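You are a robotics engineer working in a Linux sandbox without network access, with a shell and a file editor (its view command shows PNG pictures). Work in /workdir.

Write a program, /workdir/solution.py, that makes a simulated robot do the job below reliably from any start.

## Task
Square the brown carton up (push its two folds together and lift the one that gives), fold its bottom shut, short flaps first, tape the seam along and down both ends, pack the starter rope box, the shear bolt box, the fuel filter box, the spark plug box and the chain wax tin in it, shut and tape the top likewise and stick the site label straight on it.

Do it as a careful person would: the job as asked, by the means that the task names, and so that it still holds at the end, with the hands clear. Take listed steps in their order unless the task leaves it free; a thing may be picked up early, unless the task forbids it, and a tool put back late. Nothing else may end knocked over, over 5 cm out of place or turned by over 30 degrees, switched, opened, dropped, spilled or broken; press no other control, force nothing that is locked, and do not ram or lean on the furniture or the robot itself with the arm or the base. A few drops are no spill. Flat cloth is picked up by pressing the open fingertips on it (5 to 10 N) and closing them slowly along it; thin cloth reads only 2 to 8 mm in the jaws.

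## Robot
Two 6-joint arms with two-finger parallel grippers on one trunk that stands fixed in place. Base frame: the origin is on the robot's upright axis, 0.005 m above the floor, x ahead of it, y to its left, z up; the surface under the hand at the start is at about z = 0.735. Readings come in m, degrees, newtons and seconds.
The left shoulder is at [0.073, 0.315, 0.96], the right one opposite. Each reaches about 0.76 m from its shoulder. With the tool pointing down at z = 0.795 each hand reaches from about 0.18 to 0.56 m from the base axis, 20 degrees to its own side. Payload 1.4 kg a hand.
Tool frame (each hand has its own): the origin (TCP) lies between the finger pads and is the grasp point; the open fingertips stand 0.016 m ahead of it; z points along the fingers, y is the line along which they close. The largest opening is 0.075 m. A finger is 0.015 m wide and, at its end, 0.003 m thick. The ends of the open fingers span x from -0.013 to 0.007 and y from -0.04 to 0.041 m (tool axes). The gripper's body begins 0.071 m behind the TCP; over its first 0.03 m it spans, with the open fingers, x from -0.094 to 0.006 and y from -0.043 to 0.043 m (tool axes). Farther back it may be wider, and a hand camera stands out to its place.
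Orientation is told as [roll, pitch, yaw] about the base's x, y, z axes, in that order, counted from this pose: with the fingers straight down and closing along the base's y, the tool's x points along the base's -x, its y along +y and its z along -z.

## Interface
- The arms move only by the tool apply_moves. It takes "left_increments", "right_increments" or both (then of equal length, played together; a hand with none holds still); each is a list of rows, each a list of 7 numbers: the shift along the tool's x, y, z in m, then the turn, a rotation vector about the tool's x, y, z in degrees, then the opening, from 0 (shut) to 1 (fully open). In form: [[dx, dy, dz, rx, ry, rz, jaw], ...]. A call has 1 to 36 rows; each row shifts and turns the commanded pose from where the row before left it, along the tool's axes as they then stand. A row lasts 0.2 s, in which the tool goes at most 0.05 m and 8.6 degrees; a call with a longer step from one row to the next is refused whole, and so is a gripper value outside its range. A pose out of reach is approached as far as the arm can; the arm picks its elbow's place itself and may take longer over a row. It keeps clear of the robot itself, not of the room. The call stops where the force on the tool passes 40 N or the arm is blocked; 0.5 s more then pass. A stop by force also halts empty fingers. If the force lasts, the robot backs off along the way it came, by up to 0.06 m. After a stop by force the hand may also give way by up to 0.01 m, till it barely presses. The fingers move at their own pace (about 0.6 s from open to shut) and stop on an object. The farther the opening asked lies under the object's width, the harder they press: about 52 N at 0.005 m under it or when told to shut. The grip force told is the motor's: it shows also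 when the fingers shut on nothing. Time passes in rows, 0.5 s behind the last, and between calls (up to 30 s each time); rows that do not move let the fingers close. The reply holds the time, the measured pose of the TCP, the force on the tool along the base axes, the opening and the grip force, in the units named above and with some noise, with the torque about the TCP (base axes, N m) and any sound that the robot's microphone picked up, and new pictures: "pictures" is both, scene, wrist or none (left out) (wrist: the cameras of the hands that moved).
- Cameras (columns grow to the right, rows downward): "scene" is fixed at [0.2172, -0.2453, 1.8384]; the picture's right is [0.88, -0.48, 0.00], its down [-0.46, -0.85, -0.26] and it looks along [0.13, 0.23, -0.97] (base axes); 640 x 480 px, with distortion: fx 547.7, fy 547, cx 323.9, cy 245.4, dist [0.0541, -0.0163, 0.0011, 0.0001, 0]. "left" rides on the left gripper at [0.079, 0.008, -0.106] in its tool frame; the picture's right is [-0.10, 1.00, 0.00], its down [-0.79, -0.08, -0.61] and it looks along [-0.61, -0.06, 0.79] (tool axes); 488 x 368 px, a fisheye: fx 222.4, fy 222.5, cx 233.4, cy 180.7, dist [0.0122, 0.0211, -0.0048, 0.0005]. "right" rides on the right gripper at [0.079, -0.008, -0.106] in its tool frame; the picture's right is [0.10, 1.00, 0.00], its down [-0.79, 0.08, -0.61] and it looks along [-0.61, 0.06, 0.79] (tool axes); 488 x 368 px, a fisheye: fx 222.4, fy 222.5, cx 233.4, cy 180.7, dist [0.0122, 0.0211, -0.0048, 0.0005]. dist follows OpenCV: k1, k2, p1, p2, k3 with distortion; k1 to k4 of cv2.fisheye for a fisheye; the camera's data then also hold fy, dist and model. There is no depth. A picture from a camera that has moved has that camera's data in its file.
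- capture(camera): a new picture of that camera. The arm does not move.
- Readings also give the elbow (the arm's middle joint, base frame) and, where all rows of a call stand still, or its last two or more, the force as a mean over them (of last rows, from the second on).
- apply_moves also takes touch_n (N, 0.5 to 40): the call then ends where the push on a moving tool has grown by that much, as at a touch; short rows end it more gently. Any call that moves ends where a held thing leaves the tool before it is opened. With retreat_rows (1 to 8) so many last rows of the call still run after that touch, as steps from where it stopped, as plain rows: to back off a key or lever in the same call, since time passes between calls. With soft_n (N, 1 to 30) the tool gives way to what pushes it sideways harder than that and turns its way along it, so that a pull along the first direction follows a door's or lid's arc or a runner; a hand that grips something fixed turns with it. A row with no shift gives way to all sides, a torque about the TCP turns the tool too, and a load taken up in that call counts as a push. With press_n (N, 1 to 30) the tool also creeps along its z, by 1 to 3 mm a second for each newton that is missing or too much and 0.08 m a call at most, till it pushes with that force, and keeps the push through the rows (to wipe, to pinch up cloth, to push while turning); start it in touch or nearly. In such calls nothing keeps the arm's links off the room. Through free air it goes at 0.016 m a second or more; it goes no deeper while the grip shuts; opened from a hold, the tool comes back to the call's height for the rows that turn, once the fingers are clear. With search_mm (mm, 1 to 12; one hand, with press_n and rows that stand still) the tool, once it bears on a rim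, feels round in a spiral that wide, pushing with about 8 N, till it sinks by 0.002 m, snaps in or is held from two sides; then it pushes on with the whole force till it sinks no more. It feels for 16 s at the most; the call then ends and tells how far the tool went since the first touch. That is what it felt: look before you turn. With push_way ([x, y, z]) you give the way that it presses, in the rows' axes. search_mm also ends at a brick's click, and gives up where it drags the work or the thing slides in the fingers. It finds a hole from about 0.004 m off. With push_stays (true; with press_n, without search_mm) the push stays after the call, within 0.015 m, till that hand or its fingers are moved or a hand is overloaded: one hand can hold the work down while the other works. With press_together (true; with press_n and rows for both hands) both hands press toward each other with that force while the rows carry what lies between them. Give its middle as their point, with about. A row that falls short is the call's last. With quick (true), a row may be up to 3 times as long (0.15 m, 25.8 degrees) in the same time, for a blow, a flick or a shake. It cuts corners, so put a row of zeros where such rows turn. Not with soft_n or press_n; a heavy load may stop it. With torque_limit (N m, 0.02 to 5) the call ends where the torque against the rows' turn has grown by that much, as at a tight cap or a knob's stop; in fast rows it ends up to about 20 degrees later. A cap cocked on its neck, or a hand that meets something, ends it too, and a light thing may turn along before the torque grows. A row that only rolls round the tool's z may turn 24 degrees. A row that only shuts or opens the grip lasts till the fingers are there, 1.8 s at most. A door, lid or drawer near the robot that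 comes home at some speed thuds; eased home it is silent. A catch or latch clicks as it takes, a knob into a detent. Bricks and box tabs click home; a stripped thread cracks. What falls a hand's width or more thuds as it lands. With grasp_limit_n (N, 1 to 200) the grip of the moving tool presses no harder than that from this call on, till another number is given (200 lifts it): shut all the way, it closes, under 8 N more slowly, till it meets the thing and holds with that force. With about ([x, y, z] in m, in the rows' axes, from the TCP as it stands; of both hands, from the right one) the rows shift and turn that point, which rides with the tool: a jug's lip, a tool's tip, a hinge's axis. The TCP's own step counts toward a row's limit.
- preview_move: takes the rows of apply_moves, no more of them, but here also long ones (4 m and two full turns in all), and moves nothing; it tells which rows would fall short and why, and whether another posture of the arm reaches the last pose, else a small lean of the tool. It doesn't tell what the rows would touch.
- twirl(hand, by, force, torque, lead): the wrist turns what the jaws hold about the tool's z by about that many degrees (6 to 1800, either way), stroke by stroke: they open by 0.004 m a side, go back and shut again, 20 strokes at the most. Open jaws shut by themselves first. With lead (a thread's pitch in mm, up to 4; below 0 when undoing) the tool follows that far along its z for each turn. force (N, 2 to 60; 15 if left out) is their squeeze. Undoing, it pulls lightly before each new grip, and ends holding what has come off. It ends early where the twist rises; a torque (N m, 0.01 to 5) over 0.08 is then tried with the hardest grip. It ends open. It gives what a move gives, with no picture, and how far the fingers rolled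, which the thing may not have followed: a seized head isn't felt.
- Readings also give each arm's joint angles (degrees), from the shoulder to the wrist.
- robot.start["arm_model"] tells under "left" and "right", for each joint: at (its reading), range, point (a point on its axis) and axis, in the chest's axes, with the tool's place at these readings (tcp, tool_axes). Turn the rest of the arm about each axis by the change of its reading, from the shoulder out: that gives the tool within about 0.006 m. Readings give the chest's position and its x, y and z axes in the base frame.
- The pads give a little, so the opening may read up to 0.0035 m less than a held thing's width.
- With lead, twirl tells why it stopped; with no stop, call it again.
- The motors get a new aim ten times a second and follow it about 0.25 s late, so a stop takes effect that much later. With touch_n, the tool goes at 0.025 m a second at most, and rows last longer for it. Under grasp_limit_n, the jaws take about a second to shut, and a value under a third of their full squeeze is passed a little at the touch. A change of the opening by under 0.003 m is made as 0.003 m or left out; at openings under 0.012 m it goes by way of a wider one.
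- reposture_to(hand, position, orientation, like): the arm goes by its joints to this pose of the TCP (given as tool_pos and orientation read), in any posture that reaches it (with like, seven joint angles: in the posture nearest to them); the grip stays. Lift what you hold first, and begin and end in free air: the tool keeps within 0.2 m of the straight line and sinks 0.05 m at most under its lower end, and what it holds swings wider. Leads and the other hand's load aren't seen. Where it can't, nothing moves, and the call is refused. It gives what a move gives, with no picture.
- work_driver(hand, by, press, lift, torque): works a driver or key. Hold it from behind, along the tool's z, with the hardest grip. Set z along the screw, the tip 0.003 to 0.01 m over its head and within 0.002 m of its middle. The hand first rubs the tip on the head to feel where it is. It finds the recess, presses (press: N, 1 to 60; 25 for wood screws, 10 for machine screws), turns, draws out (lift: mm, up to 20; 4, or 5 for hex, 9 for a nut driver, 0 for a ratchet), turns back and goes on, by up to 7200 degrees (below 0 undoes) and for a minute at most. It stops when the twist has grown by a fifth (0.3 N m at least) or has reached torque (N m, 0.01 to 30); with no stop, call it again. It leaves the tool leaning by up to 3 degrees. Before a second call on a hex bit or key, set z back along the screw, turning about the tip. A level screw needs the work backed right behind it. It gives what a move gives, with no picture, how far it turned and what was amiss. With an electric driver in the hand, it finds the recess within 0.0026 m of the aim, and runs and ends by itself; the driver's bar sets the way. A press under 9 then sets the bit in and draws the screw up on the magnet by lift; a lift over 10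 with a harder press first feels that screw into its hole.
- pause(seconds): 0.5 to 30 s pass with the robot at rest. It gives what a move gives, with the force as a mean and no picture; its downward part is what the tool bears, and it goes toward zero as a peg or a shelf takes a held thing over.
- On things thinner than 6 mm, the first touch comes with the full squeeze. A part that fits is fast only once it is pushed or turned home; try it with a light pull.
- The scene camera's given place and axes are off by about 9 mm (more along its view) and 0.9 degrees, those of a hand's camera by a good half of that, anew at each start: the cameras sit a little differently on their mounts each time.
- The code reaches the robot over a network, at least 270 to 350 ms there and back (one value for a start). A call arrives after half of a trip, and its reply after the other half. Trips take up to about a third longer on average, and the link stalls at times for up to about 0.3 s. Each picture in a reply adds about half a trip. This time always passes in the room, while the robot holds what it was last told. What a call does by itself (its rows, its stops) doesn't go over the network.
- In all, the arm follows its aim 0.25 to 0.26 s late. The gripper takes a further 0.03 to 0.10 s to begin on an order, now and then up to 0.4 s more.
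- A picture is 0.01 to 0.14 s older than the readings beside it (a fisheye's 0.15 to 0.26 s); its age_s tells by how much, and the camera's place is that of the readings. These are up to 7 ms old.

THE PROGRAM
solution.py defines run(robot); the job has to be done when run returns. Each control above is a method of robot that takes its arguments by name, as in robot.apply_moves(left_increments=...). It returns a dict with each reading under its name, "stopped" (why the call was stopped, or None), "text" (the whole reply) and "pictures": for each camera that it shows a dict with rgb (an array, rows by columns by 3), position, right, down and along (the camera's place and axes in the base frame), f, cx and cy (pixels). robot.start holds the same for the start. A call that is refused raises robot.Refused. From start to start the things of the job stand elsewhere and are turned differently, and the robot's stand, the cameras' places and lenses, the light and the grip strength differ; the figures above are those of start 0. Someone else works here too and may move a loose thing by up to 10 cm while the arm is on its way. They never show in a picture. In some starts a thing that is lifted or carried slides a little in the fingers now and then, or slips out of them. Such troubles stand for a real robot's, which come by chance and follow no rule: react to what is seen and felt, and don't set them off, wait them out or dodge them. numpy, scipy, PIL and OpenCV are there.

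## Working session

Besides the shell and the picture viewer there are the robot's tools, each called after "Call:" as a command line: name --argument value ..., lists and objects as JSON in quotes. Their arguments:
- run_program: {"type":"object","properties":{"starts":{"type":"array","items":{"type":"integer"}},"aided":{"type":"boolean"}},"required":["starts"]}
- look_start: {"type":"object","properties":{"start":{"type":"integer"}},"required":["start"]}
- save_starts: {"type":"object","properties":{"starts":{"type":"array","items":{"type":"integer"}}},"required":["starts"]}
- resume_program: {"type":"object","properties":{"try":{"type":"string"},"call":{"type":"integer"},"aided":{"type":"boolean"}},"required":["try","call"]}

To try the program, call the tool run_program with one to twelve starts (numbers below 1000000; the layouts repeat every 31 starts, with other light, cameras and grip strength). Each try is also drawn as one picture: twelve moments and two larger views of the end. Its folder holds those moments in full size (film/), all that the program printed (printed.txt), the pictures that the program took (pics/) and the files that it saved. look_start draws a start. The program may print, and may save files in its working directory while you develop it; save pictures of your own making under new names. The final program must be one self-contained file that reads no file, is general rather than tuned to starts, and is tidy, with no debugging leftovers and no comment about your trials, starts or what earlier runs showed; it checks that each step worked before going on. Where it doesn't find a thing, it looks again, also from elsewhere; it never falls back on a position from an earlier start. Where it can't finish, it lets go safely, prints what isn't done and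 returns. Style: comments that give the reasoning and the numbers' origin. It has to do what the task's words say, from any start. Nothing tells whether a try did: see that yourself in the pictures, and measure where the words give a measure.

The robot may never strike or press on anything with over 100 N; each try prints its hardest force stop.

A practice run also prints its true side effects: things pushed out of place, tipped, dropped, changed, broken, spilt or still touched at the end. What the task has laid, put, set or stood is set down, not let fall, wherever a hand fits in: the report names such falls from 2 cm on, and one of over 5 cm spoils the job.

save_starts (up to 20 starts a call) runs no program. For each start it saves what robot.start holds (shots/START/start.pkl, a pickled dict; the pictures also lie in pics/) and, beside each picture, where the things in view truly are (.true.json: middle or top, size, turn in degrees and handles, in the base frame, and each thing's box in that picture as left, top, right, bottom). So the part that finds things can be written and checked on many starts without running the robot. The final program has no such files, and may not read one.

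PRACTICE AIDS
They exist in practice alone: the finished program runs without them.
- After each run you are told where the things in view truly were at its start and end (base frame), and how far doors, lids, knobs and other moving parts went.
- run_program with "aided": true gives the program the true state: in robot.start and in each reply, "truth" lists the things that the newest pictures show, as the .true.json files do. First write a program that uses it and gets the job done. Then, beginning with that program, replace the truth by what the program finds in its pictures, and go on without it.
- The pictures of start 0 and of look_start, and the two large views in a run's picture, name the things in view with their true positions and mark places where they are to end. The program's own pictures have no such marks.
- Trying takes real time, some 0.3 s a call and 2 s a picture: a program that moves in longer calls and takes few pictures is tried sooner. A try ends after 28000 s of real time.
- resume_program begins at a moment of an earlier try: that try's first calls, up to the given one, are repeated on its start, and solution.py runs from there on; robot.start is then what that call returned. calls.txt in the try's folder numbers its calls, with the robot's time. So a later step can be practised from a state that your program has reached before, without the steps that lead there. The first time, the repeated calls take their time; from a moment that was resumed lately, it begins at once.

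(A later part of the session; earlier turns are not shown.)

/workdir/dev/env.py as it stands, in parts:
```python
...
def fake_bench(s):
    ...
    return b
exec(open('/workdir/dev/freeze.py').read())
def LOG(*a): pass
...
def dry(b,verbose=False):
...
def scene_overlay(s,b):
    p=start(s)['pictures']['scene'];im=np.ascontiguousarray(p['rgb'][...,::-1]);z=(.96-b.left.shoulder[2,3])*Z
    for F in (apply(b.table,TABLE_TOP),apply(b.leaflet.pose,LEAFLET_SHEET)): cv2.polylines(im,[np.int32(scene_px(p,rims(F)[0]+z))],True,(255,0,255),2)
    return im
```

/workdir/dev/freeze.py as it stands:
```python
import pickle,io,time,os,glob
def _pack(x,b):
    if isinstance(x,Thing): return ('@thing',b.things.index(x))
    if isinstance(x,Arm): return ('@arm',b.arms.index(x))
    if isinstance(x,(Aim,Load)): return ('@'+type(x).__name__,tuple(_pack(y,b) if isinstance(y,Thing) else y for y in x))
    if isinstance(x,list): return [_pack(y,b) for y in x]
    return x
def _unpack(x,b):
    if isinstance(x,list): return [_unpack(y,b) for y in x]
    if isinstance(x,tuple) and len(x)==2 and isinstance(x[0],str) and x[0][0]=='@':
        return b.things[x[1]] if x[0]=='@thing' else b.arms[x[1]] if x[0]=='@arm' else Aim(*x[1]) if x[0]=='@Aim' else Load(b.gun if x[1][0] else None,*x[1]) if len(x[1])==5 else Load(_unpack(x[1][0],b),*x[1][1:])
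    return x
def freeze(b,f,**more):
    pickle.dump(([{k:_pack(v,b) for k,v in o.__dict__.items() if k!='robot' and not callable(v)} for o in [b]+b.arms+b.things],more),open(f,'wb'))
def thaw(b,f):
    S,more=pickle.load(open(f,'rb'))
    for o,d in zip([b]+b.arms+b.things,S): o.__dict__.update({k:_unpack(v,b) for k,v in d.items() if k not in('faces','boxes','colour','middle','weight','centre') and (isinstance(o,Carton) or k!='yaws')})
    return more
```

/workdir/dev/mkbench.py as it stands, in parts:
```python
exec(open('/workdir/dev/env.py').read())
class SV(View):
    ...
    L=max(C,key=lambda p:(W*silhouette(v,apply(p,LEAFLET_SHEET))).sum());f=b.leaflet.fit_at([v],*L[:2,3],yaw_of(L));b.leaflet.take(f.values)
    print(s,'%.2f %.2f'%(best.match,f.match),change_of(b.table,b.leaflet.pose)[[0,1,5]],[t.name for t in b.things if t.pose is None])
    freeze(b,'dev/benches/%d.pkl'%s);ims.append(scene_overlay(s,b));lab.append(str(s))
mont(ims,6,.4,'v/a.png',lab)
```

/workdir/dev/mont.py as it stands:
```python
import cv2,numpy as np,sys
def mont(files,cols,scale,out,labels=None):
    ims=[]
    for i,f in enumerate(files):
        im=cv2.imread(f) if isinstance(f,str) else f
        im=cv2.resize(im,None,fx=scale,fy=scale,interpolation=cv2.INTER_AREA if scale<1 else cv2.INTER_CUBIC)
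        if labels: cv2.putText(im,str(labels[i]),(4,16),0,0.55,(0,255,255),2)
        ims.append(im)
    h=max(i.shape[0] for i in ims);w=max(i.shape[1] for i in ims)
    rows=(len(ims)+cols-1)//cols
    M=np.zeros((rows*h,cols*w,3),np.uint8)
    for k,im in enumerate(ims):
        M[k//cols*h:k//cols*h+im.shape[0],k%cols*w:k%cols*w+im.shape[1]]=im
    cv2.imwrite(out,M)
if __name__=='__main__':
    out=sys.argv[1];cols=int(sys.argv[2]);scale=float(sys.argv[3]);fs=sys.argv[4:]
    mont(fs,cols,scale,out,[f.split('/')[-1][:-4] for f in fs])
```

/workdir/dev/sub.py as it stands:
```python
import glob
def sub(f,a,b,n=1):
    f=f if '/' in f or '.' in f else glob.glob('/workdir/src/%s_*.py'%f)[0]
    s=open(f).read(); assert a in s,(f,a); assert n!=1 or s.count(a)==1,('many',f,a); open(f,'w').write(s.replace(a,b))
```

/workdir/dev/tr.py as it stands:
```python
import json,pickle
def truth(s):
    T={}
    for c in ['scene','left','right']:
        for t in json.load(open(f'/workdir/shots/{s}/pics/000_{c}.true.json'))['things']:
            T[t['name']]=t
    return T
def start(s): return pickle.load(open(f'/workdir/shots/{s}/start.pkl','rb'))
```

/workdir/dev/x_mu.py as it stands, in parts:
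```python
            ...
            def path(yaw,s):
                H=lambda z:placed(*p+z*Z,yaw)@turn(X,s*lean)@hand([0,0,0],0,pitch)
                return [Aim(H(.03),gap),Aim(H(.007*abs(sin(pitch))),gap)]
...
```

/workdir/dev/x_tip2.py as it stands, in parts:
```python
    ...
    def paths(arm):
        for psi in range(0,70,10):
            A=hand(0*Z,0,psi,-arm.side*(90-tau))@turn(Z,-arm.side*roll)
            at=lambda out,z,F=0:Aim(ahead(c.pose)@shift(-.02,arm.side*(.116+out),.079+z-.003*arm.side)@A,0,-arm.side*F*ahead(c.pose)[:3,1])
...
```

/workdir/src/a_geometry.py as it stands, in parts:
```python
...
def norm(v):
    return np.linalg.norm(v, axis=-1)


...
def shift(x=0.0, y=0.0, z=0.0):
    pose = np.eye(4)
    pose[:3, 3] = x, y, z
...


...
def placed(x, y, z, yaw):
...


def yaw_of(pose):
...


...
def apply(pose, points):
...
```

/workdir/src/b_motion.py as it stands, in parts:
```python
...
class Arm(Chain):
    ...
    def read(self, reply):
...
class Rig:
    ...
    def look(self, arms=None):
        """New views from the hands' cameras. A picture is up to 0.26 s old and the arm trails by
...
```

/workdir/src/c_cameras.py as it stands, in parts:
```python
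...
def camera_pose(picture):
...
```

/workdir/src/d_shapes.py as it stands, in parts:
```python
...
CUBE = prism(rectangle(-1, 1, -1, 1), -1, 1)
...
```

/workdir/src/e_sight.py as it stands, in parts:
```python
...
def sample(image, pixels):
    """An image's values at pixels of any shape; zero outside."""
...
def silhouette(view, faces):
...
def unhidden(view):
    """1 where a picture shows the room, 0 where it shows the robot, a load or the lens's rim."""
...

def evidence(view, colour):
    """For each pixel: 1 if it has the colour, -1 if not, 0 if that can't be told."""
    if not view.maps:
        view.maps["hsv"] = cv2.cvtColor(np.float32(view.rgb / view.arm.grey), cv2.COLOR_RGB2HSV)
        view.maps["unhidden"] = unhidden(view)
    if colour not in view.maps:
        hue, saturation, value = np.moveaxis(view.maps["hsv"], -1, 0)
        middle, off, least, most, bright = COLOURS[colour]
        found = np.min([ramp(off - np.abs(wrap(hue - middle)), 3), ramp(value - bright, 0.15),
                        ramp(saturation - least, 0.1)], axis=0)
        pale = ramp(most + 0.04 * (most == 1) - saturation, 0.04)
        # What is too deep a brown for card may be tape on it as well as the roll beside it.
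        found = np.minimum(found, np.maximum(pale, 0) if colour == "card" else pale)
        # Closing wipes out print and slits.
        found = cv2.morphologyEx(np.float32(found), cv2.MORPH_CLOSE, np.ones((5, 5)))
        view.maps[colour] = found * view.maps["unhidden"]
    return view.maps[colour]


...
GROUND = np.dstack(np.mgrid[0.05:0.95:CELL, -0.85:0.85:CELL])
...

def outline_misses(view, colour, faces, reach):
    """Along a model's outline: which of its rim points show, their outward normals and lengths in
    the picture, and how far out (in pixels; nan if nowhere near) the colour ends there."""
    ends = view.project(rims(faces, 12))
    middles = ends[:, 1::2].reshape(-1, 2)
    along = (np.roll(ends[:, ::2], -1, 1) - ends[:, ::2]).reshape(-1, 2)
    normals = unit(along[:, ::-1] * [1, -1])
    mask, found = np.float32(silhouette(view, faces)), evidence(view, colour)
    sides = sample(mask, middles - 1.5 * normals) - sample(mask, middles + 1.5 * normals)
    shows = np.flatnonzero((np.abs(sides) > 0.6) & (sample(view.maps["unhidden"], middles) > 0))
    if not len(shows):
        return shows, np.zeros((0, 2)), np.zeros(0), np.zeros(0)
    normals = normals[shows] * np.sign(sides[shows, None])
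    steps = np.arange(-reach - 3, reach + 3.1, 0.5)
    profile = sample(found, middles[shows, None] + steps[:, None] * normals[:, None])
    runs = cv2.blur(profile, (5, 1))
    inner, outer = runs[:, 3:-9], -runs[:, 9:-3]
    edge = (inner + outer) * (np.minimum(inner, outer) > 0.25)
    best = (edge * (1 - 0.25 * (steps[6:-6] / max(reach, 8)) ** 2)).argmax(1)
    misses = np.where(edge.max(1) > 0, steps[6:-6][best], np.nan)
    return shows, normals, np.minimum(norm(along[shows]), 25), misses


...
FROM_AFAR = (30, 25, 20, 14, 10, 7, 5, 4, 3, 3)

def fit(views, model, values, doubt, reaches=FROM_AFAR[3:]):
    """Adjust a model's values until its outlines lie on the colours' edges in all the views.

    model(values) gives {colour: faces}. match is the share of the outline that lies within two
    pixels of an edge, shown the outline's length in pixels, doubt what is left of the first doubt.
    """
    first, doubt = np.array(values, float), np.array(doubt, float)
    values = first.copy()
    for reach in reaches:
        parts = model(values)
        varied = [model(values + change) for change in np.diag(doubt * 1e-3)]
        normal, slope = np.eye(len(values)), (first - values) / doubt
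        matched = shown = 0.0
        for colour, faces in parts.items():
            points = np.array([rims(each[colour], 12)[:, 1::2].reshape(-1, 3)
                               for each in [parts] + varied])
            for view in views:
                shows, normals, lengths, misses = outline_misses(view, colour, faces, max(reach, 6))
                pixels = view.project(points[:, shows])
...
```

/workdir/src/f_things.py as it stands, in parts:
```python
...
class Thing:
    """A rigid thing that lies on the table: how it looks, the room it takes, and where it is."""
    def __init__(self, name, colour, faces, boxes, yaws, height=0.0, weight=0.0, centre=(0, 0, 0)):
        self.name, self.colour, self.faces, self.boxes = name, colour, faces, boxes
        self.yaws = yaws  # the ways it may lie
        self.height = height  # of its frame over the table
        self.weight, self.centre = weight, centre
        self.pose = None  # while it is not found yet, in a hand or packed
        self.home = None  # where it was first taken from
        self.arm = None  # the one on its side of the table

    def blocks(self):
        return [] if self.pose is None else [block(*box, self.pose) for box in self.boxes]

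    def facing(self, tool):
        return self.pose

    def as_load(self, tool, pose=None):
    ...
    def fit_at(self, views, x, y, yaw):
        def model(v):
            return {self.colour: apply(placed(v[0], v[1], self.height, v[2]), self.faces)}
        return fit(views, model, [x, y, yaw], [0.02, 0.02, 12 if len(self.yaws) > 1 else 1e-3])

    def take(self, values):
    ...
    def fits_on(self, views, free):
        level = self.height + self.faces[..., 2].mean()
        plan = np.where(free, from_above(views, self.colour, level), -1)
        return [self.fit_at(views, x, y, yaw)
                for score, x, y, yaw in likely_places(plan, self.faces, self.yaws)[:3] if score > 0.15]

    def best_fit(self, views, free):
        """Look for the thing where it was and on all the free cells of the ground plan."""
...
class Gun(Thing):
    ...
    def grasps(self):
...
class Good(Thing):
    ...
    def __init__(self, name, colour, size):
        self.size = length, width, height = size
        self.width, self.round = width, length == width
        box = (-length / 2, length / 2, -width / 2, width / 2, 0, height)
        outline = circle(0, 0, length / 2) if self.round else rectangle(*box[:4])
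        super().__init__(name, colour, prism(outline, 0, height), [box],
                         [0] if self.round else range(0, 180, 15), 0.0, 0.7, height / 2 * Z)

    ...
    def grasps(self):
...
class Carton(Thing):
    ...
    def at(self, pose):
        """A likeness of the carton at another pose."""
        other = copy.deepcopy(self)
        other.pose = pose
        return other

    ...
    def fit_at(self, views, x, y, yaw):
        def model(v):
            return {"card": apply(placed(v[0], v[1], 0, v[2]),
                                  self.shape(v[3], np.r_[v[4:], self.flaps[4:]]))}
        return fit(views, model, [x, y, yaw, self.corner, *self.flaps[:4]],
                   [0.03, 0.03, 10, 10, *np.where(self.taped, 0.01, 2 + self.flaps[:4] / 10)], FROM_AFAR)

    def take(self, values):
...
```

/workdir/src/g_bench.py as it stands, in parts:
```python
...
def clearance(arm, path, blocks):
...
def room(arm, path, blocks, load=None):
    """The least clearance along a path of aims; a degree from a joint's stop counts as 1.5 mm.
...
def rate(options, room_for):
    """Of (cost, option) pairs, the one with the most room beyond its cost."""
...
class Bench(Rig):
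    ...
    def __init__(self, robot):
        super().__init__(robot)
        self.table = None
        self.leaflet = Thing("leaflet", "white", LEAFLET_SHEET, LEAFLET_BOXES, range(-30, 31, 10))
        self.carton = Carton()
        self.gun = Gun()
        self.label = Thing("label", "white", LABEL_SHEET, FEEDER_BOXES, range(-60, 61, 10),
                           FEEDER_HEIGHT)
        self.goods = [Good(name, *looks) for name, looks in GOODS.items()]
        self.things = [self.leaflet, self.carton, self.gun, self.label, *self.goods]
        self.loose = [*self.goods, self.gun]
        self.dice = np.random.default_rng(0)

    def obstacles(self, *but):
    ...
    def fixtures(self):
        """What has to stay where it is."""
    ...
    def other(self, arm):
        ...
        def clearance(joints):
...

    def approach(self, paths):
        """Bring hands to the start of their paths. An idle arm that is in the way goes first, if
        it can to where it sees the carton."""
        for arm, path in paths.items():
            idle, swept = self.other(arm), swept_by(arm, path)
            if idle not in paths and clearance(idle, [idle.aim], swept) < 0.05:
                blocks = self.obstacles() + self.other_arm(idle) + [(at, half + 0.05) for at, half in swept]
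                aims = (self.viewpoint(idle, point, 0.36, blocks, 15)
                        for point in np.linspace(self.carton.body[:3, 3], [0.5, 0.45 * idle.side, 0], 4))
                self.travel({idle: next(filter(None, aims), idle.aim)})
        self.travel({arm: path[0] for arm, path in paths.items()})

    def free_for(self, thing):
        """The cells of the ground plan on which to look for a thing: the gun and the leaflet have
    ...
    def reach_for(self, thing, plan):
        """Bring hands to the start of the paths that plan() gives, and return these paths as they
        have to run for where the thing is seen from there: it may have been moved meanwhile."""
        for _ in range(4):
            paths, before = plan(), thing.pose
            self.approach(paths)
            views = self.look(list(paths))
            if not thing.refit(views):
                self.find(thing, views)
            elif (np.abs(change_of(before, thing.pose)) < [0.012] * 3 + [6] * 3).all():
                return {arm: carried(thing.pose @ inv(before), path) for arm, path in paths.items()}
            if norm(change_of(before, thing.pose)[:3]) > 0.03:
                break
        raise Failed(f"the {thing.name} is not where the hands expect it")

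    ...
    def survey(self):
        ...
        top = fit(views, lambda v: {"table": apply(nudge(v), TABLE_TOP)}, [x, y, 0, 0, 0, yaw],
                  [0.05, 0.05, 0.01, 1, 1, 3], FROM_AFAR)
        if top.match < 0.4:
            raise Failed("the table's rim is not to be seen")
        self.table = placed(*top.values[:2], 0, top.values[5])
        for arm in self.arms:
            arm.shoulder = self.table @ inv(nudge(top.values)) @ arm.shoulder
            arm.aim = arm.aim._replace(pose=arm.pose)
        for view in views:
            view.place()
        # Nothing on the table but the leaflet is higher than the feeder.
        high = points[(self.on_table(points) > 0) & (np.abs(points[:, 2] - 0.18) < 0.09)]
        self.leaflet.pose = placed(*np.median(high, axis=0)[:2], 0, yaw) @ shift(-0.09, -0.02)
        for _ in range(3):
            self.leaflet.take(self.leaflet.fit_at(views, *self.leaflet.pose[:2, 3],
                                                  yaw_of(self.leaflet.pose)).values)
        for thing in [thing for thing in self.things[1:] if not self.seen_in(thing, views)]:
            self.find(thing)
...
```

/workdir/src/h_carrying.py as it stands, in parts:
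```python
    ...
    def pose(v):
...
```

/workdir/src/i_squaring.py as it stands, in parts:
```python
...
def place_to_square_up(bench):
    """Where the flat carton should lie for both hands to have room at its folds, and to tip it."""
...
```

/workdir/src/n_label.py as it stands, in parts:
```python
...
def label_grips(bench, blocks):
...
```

View /workdir/v/a.png

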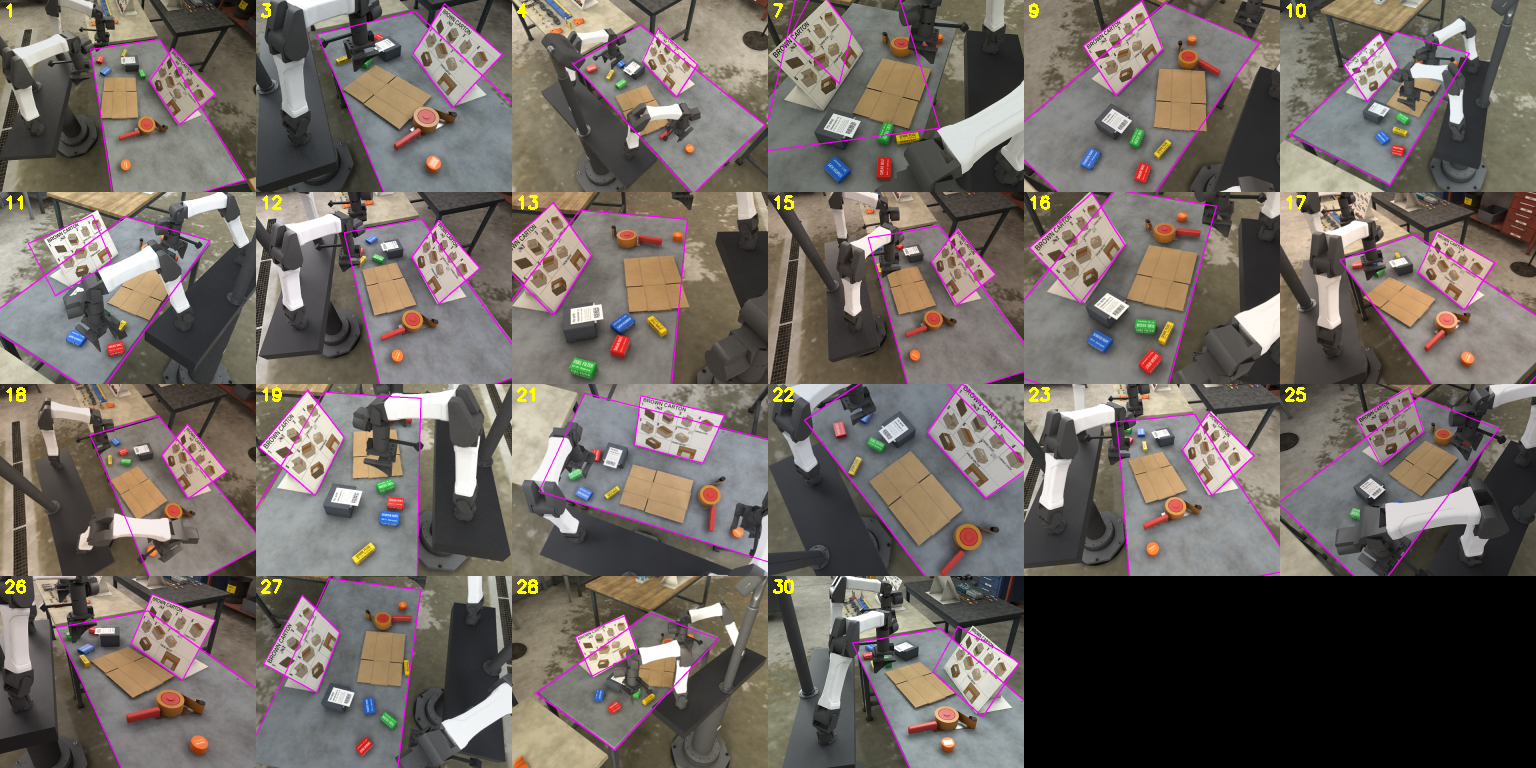

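```bash
cd /workdir; python3 - <<'EOF'
import sys;sys.path.insert(0,'/workdir/dev')
from sub import sub
f='/workdir/dev/mkbench.py'
sub(f,"    print(s,'%.2f %.2f'","""    if b.gun.pose is None:
        g=b.gun.best_fit([v],b.free_for(b.gun)&(GROUND[...,1]<b.table[1,3])&(norm(GROUND-b.goods[4].pose[:2,3])>.05));b.gun.take(g.values);print(s,g.values,round(g.match,2))
    if s in (7,11):
        if s==7: b.table=placed(*b.carton.pose[:2,3],0,float(sys.argv[1]))@shift(float(sys.argv[2]),float(sys.argv[3]))
        b.leaflet.pose=b.table@(placed(.11,.03,0,0) if s==7 else placed(.1,.06,0,0))
    if 0: print(s,'%.2f %.2f'""")
sub(f,"ims.append(scene_overlay(s,b));lab.append(str(s))","ims+=[scene_overlay(s,b)]*(s in(7,11));lab.append(str(s))")
sub(f,"mont(ims,6,.4,'v/a.png',lab)","mont(ims,2,.6,'v/a.png')")
EOF
cat > /tmp/s.py <<'EOF'
exec(open('/workdir/dev/env.py').read())
p=start(7)['pictures']['scene'];b=fake_bench(7);z=.96-b.left.shoulder[2,3];C=camera_pose(p)
for u in ((942-768,10),(945-768,100),(812-768,108),(862-768,42)):
    r=C[:3,:3]@np.r_[(np.array(u)*2.5-[p['cx'],p['cy']])/p['f'],1];print(C[:3,3]+r*(z-C[2,3])/r[2])
print(b.carton.pose[:2,3])
EOF
python3 /tmp/s.py
```

```text
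[ 0.285 -0.832  0.731]
[ 0.241 -0.068  0.731]
[0.815 0.068 0.731]
[ 0.715 -0.422  0.731]
[ 0.466 -0.088]
```

```bash
cd /workdir; python3 - <<'EOF'
import sys;sys.path.insert(0,'/workdir/dev')
from sub import sub
sub('e','def outline_misses(view, colour, faces, reach):','def outline_misses(view, colour, faces, reach, in_sight):')
sub('e','''    mask, found = np.float32(silhouette(view, faces)), evidence(view, colour)
''','''    mask = np.float32(cv2.morphologyEx(silhouette(view, faces), cv2.MORPH_CLOSE, np.ones((9, 9))))
''')
sub('e','sample(view.maps["unhidden"], middles)','sample(in_sight, middles)')
sub('e','profile = sample(found,','profile = sample(evidence(view, colour),')
sub('e','def fit(views, model, values, doubt, reaches=FROM_AFAR[3:]):','''def unscreened(view, point, blocks):
    """1 where a picture shows neither the robot nor one of the blocks that are nearer than a point."""
    prepare(view)
    mask, eye = view.maps["unhidden"], view.pose[:3, 3]
    for pose, half in blocks:
        if norm(pose[:3, 3] - eye) < norm(point - eye):
            mask = mask & ~silhouette(view, apply(pose, CUBE * half))
    return mask


def fit(views, model, values, doubt, reaches=FROM_AFAR[3:], screens=()):''')
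sub('e','''    values = first.copy()
''','''    values = first.copy()
    middle = np.vstack(list(model(values).values())).mean((0, 1))
    sights = [unscreened(view, middle, screens) for view in views]
''')
sub('e','''            for view in views:
                shows, normals, lengths, misses = outline_misses(view, colour, faces, max(reach, 6))''','''            for view, in_sight in zip(views, sights):
                shows, normals, lengths, misses = outline_misses(view, colour, faces, max(reach, 6), in_sight)''')
sub('e','''def evidence(view, colour):
    """For each pixel: 1 if it has the colour, -1 if not, 0 if that can't be told."""
    if not view.maps:
        view.maps["hsv"] = cv2.cvtColor(np.float32(view.rgb / view.arm.grey), cv2.COLOR_RGB2HSV)
        view.maps["unhidden"] = unhidden(view)
''','''def prepare(view):
    if not view.maps:
        view.maps["hsv"] = cv2.cvtColor(np.float32(view.rgb / view.arm.grey), cv2.COLOR_RGB2HSV)
        view.maps["unhidden"] = unhidden(view)


def evidence(view, colour):
    """For each pixel: 1 if it has the colour, -1 if not, 0 if that can't be told."""
    prepare(view)
''')
sub('f','''        self.arm = None  # the one on its side of the table
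''','''        self.arm = None  # the one on its side of the table
        self.neighbours = []
''')
sub('f','''    def facing(self, tool):
        return self.pose
''','''    def screens(self):
        """The blocks of the other things that are high enough to hide a part of this one."""
        blocks = [each for other in self.neighbours for each in Thing.blocks(other)]
        return [(pose, half) for pose, half in blocks if pose[2, 3] + half[2] > 0.02]

    def facing(self, tool):
        return self.pose
''')
sub('f','[0.02, 0.02, 12 if len(self.yaws) > 1 else 1e-3])','[0.02, 0.02, 12 if len(self.yaws) > 1 else 1e-3],\n                   screens=self.screens())')
sub('f','self.flaps[:4] / 10)], FROM_AFAR)','self.flaps[:4] / 10)], FROM_AFAR,\n                   self.screens())')
sub('f','self.yaws)[:3]','self.yaws)[:6]');sub('f','range(0, 180, 15)','range(0, 180, 30)')
sub('f','''        other = copy.deepcopy(self)
        other.pose = pose''','''        other = copy.copy(self)
        other.pose, other.flaps = pose, self.flaps.copy()''')
sub('g','''        self.dice =''','''        for thing in self.things:  # the leaflet stands behind them all
            thing.neighbours = [other for other in self.things[1:] if other is not thing]
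        self.dice =''')
sub('g','''    def approach(self, paths):
        """Bring hands to the start of their paths. An idle arm that is in the way goes first, if
        it can to where it sees the carton."""''','''    def approach(self, paths, watched=False):
        """Bring hands to the start of their paths. An idle arm that is in the way or is to watch
        goes first, if it can to where it sees the carton."""''')
sub('g','and clearance(idle, [idle.aim], swept) < 0.05:','and (watched or clearance(idle, [idle.aim], swept) < 0.05):')
sub('g','''            self.approach(paths)
            views = self.look(list(paths))''','''            self.approach(paths, thing is self.carton)
            views = self.look(self.arms if thing is self.carton else list(paths))''')
sub('/workdir/dev/freeze.py',"if k!='robot' and","if k not in('robot','neighbours') and")
EOF
python3 dev/mkbench.py 3 .13 0 | tr '\n' ';'; cat > /tmp/s.py <<'EOF'
exec(open('/workdir/dev/env.py').read())
for s in range(31):
    b=dry(fake_bench(s));o=[]
    for t in b.loose:
        r=rate(t.grasps(),lambda p:room(t.arm,p,b.obstacles(t)));r2=rate(t.grasps(),lambda p:room(t.arm,p,b.fixtures()))
        if r.score<.004: o.append('%s %s %d: %.0f/%.0f fix %.0f/%.0f'%(t.name,t.pose[:2,3],yaw_of(t.pose),r.room*1e3,r.score*1e3,r2.room*1e3,r2.score*1e3))
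    g=label_grips(b,b.obstacles(b.label,b.carton,*b.loose))
    if len(g)<2: o.append('label %d'%len(g))
    try: p=place_to_square_up(b)
    except Failed: o.append('NOSQ')
    if o: print(s,*o)
EOF
python3 /tmp/s.py
```

```text
1 [ 0.617 -0.26  16.23 ] 0.93;3 [ 0.519 -0.351 17.173] 0.57;7 [ 0.602 -0.406  2.807] 0.24;10 [  0.7    -0.755 -10.   ] 0.0;11 [0. 0. 0.] 0;12 [ 0.574 -0.307 19.224] 0.88;15 [  0.265  -0.64  -80.   ] 0.0;17 [ 0.561 -0.321 24.532] 0.64;19 [0. 0. 0.] 0;23 [ 0.555 -0.209 22.117] 0.82;25 [ 0.503 -0.336  0.65 ] 0.64;26 [ 0.553 -0.383  2.149] 0.8;28 [ 0.569 -0.228 58.515] 0.19;30 [ 0.548 -0.224 11.933] 0.5;1 fuel filter box [0.689 0.197] -79: -1000/-1000 fix -1000/-1000
5 starter rope box [0.499 0.593] 20: 12/-0 fix 12/-0
9 starter rope box [0.667 0.333] -86: -1000/-1000 fix -1000/-1000 fuel filter box [0.534 0.159] 98: 9/4 fix 9/4
10 tape gun [ 0.7   -0.755] -10: -1000/-1000 fix -1000/-1000
11 tape gun [0. 0.] 0: -1000/-1000 fix -1000/-1000
12 fuel filter box [0.458 0.204] 147: 5/-4 fix 5/-4
13 fuel filter box [0.731 0.265] 164: 12/4 fix 12/4
16 starter rope box [0.668 0.324] 161: 5/-1 fix 14/2
19 tape gun [0. 0.] 0: -1000/-1000 fix -1000/-1000
22 fuel filter box [0.373 0.346] -56: 6/-3 fix 6/-3
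24 fuel filter box [0.521 0.231] 7: 8/2 fix 12/3
27 spark plug box [0.375 0.026] 103: 2/1 fix 15/14
```

```bash
cd /workdir && ls && wc -l src/*
```

```text
dev
pics
runs
shots
solution.py
src
start0
v
   168 src/a_geometry.py
   194 src/b_motion.py
   173 src/c_cameras.py
   174 src/d_shapes.py
   192 src/e_sight.py
   208 src/f_things.py
   283 src/g_bench.py
   153 src/h_carrying.py
   165 src/i_squaring.py
   219 src/j_spots.py
    58 src/k_flaps.py
   125 src/l_taping.py
    57 src/m_packing.py
    86 src/n_label.py
    66 src/z_run.py
  2321 total
```

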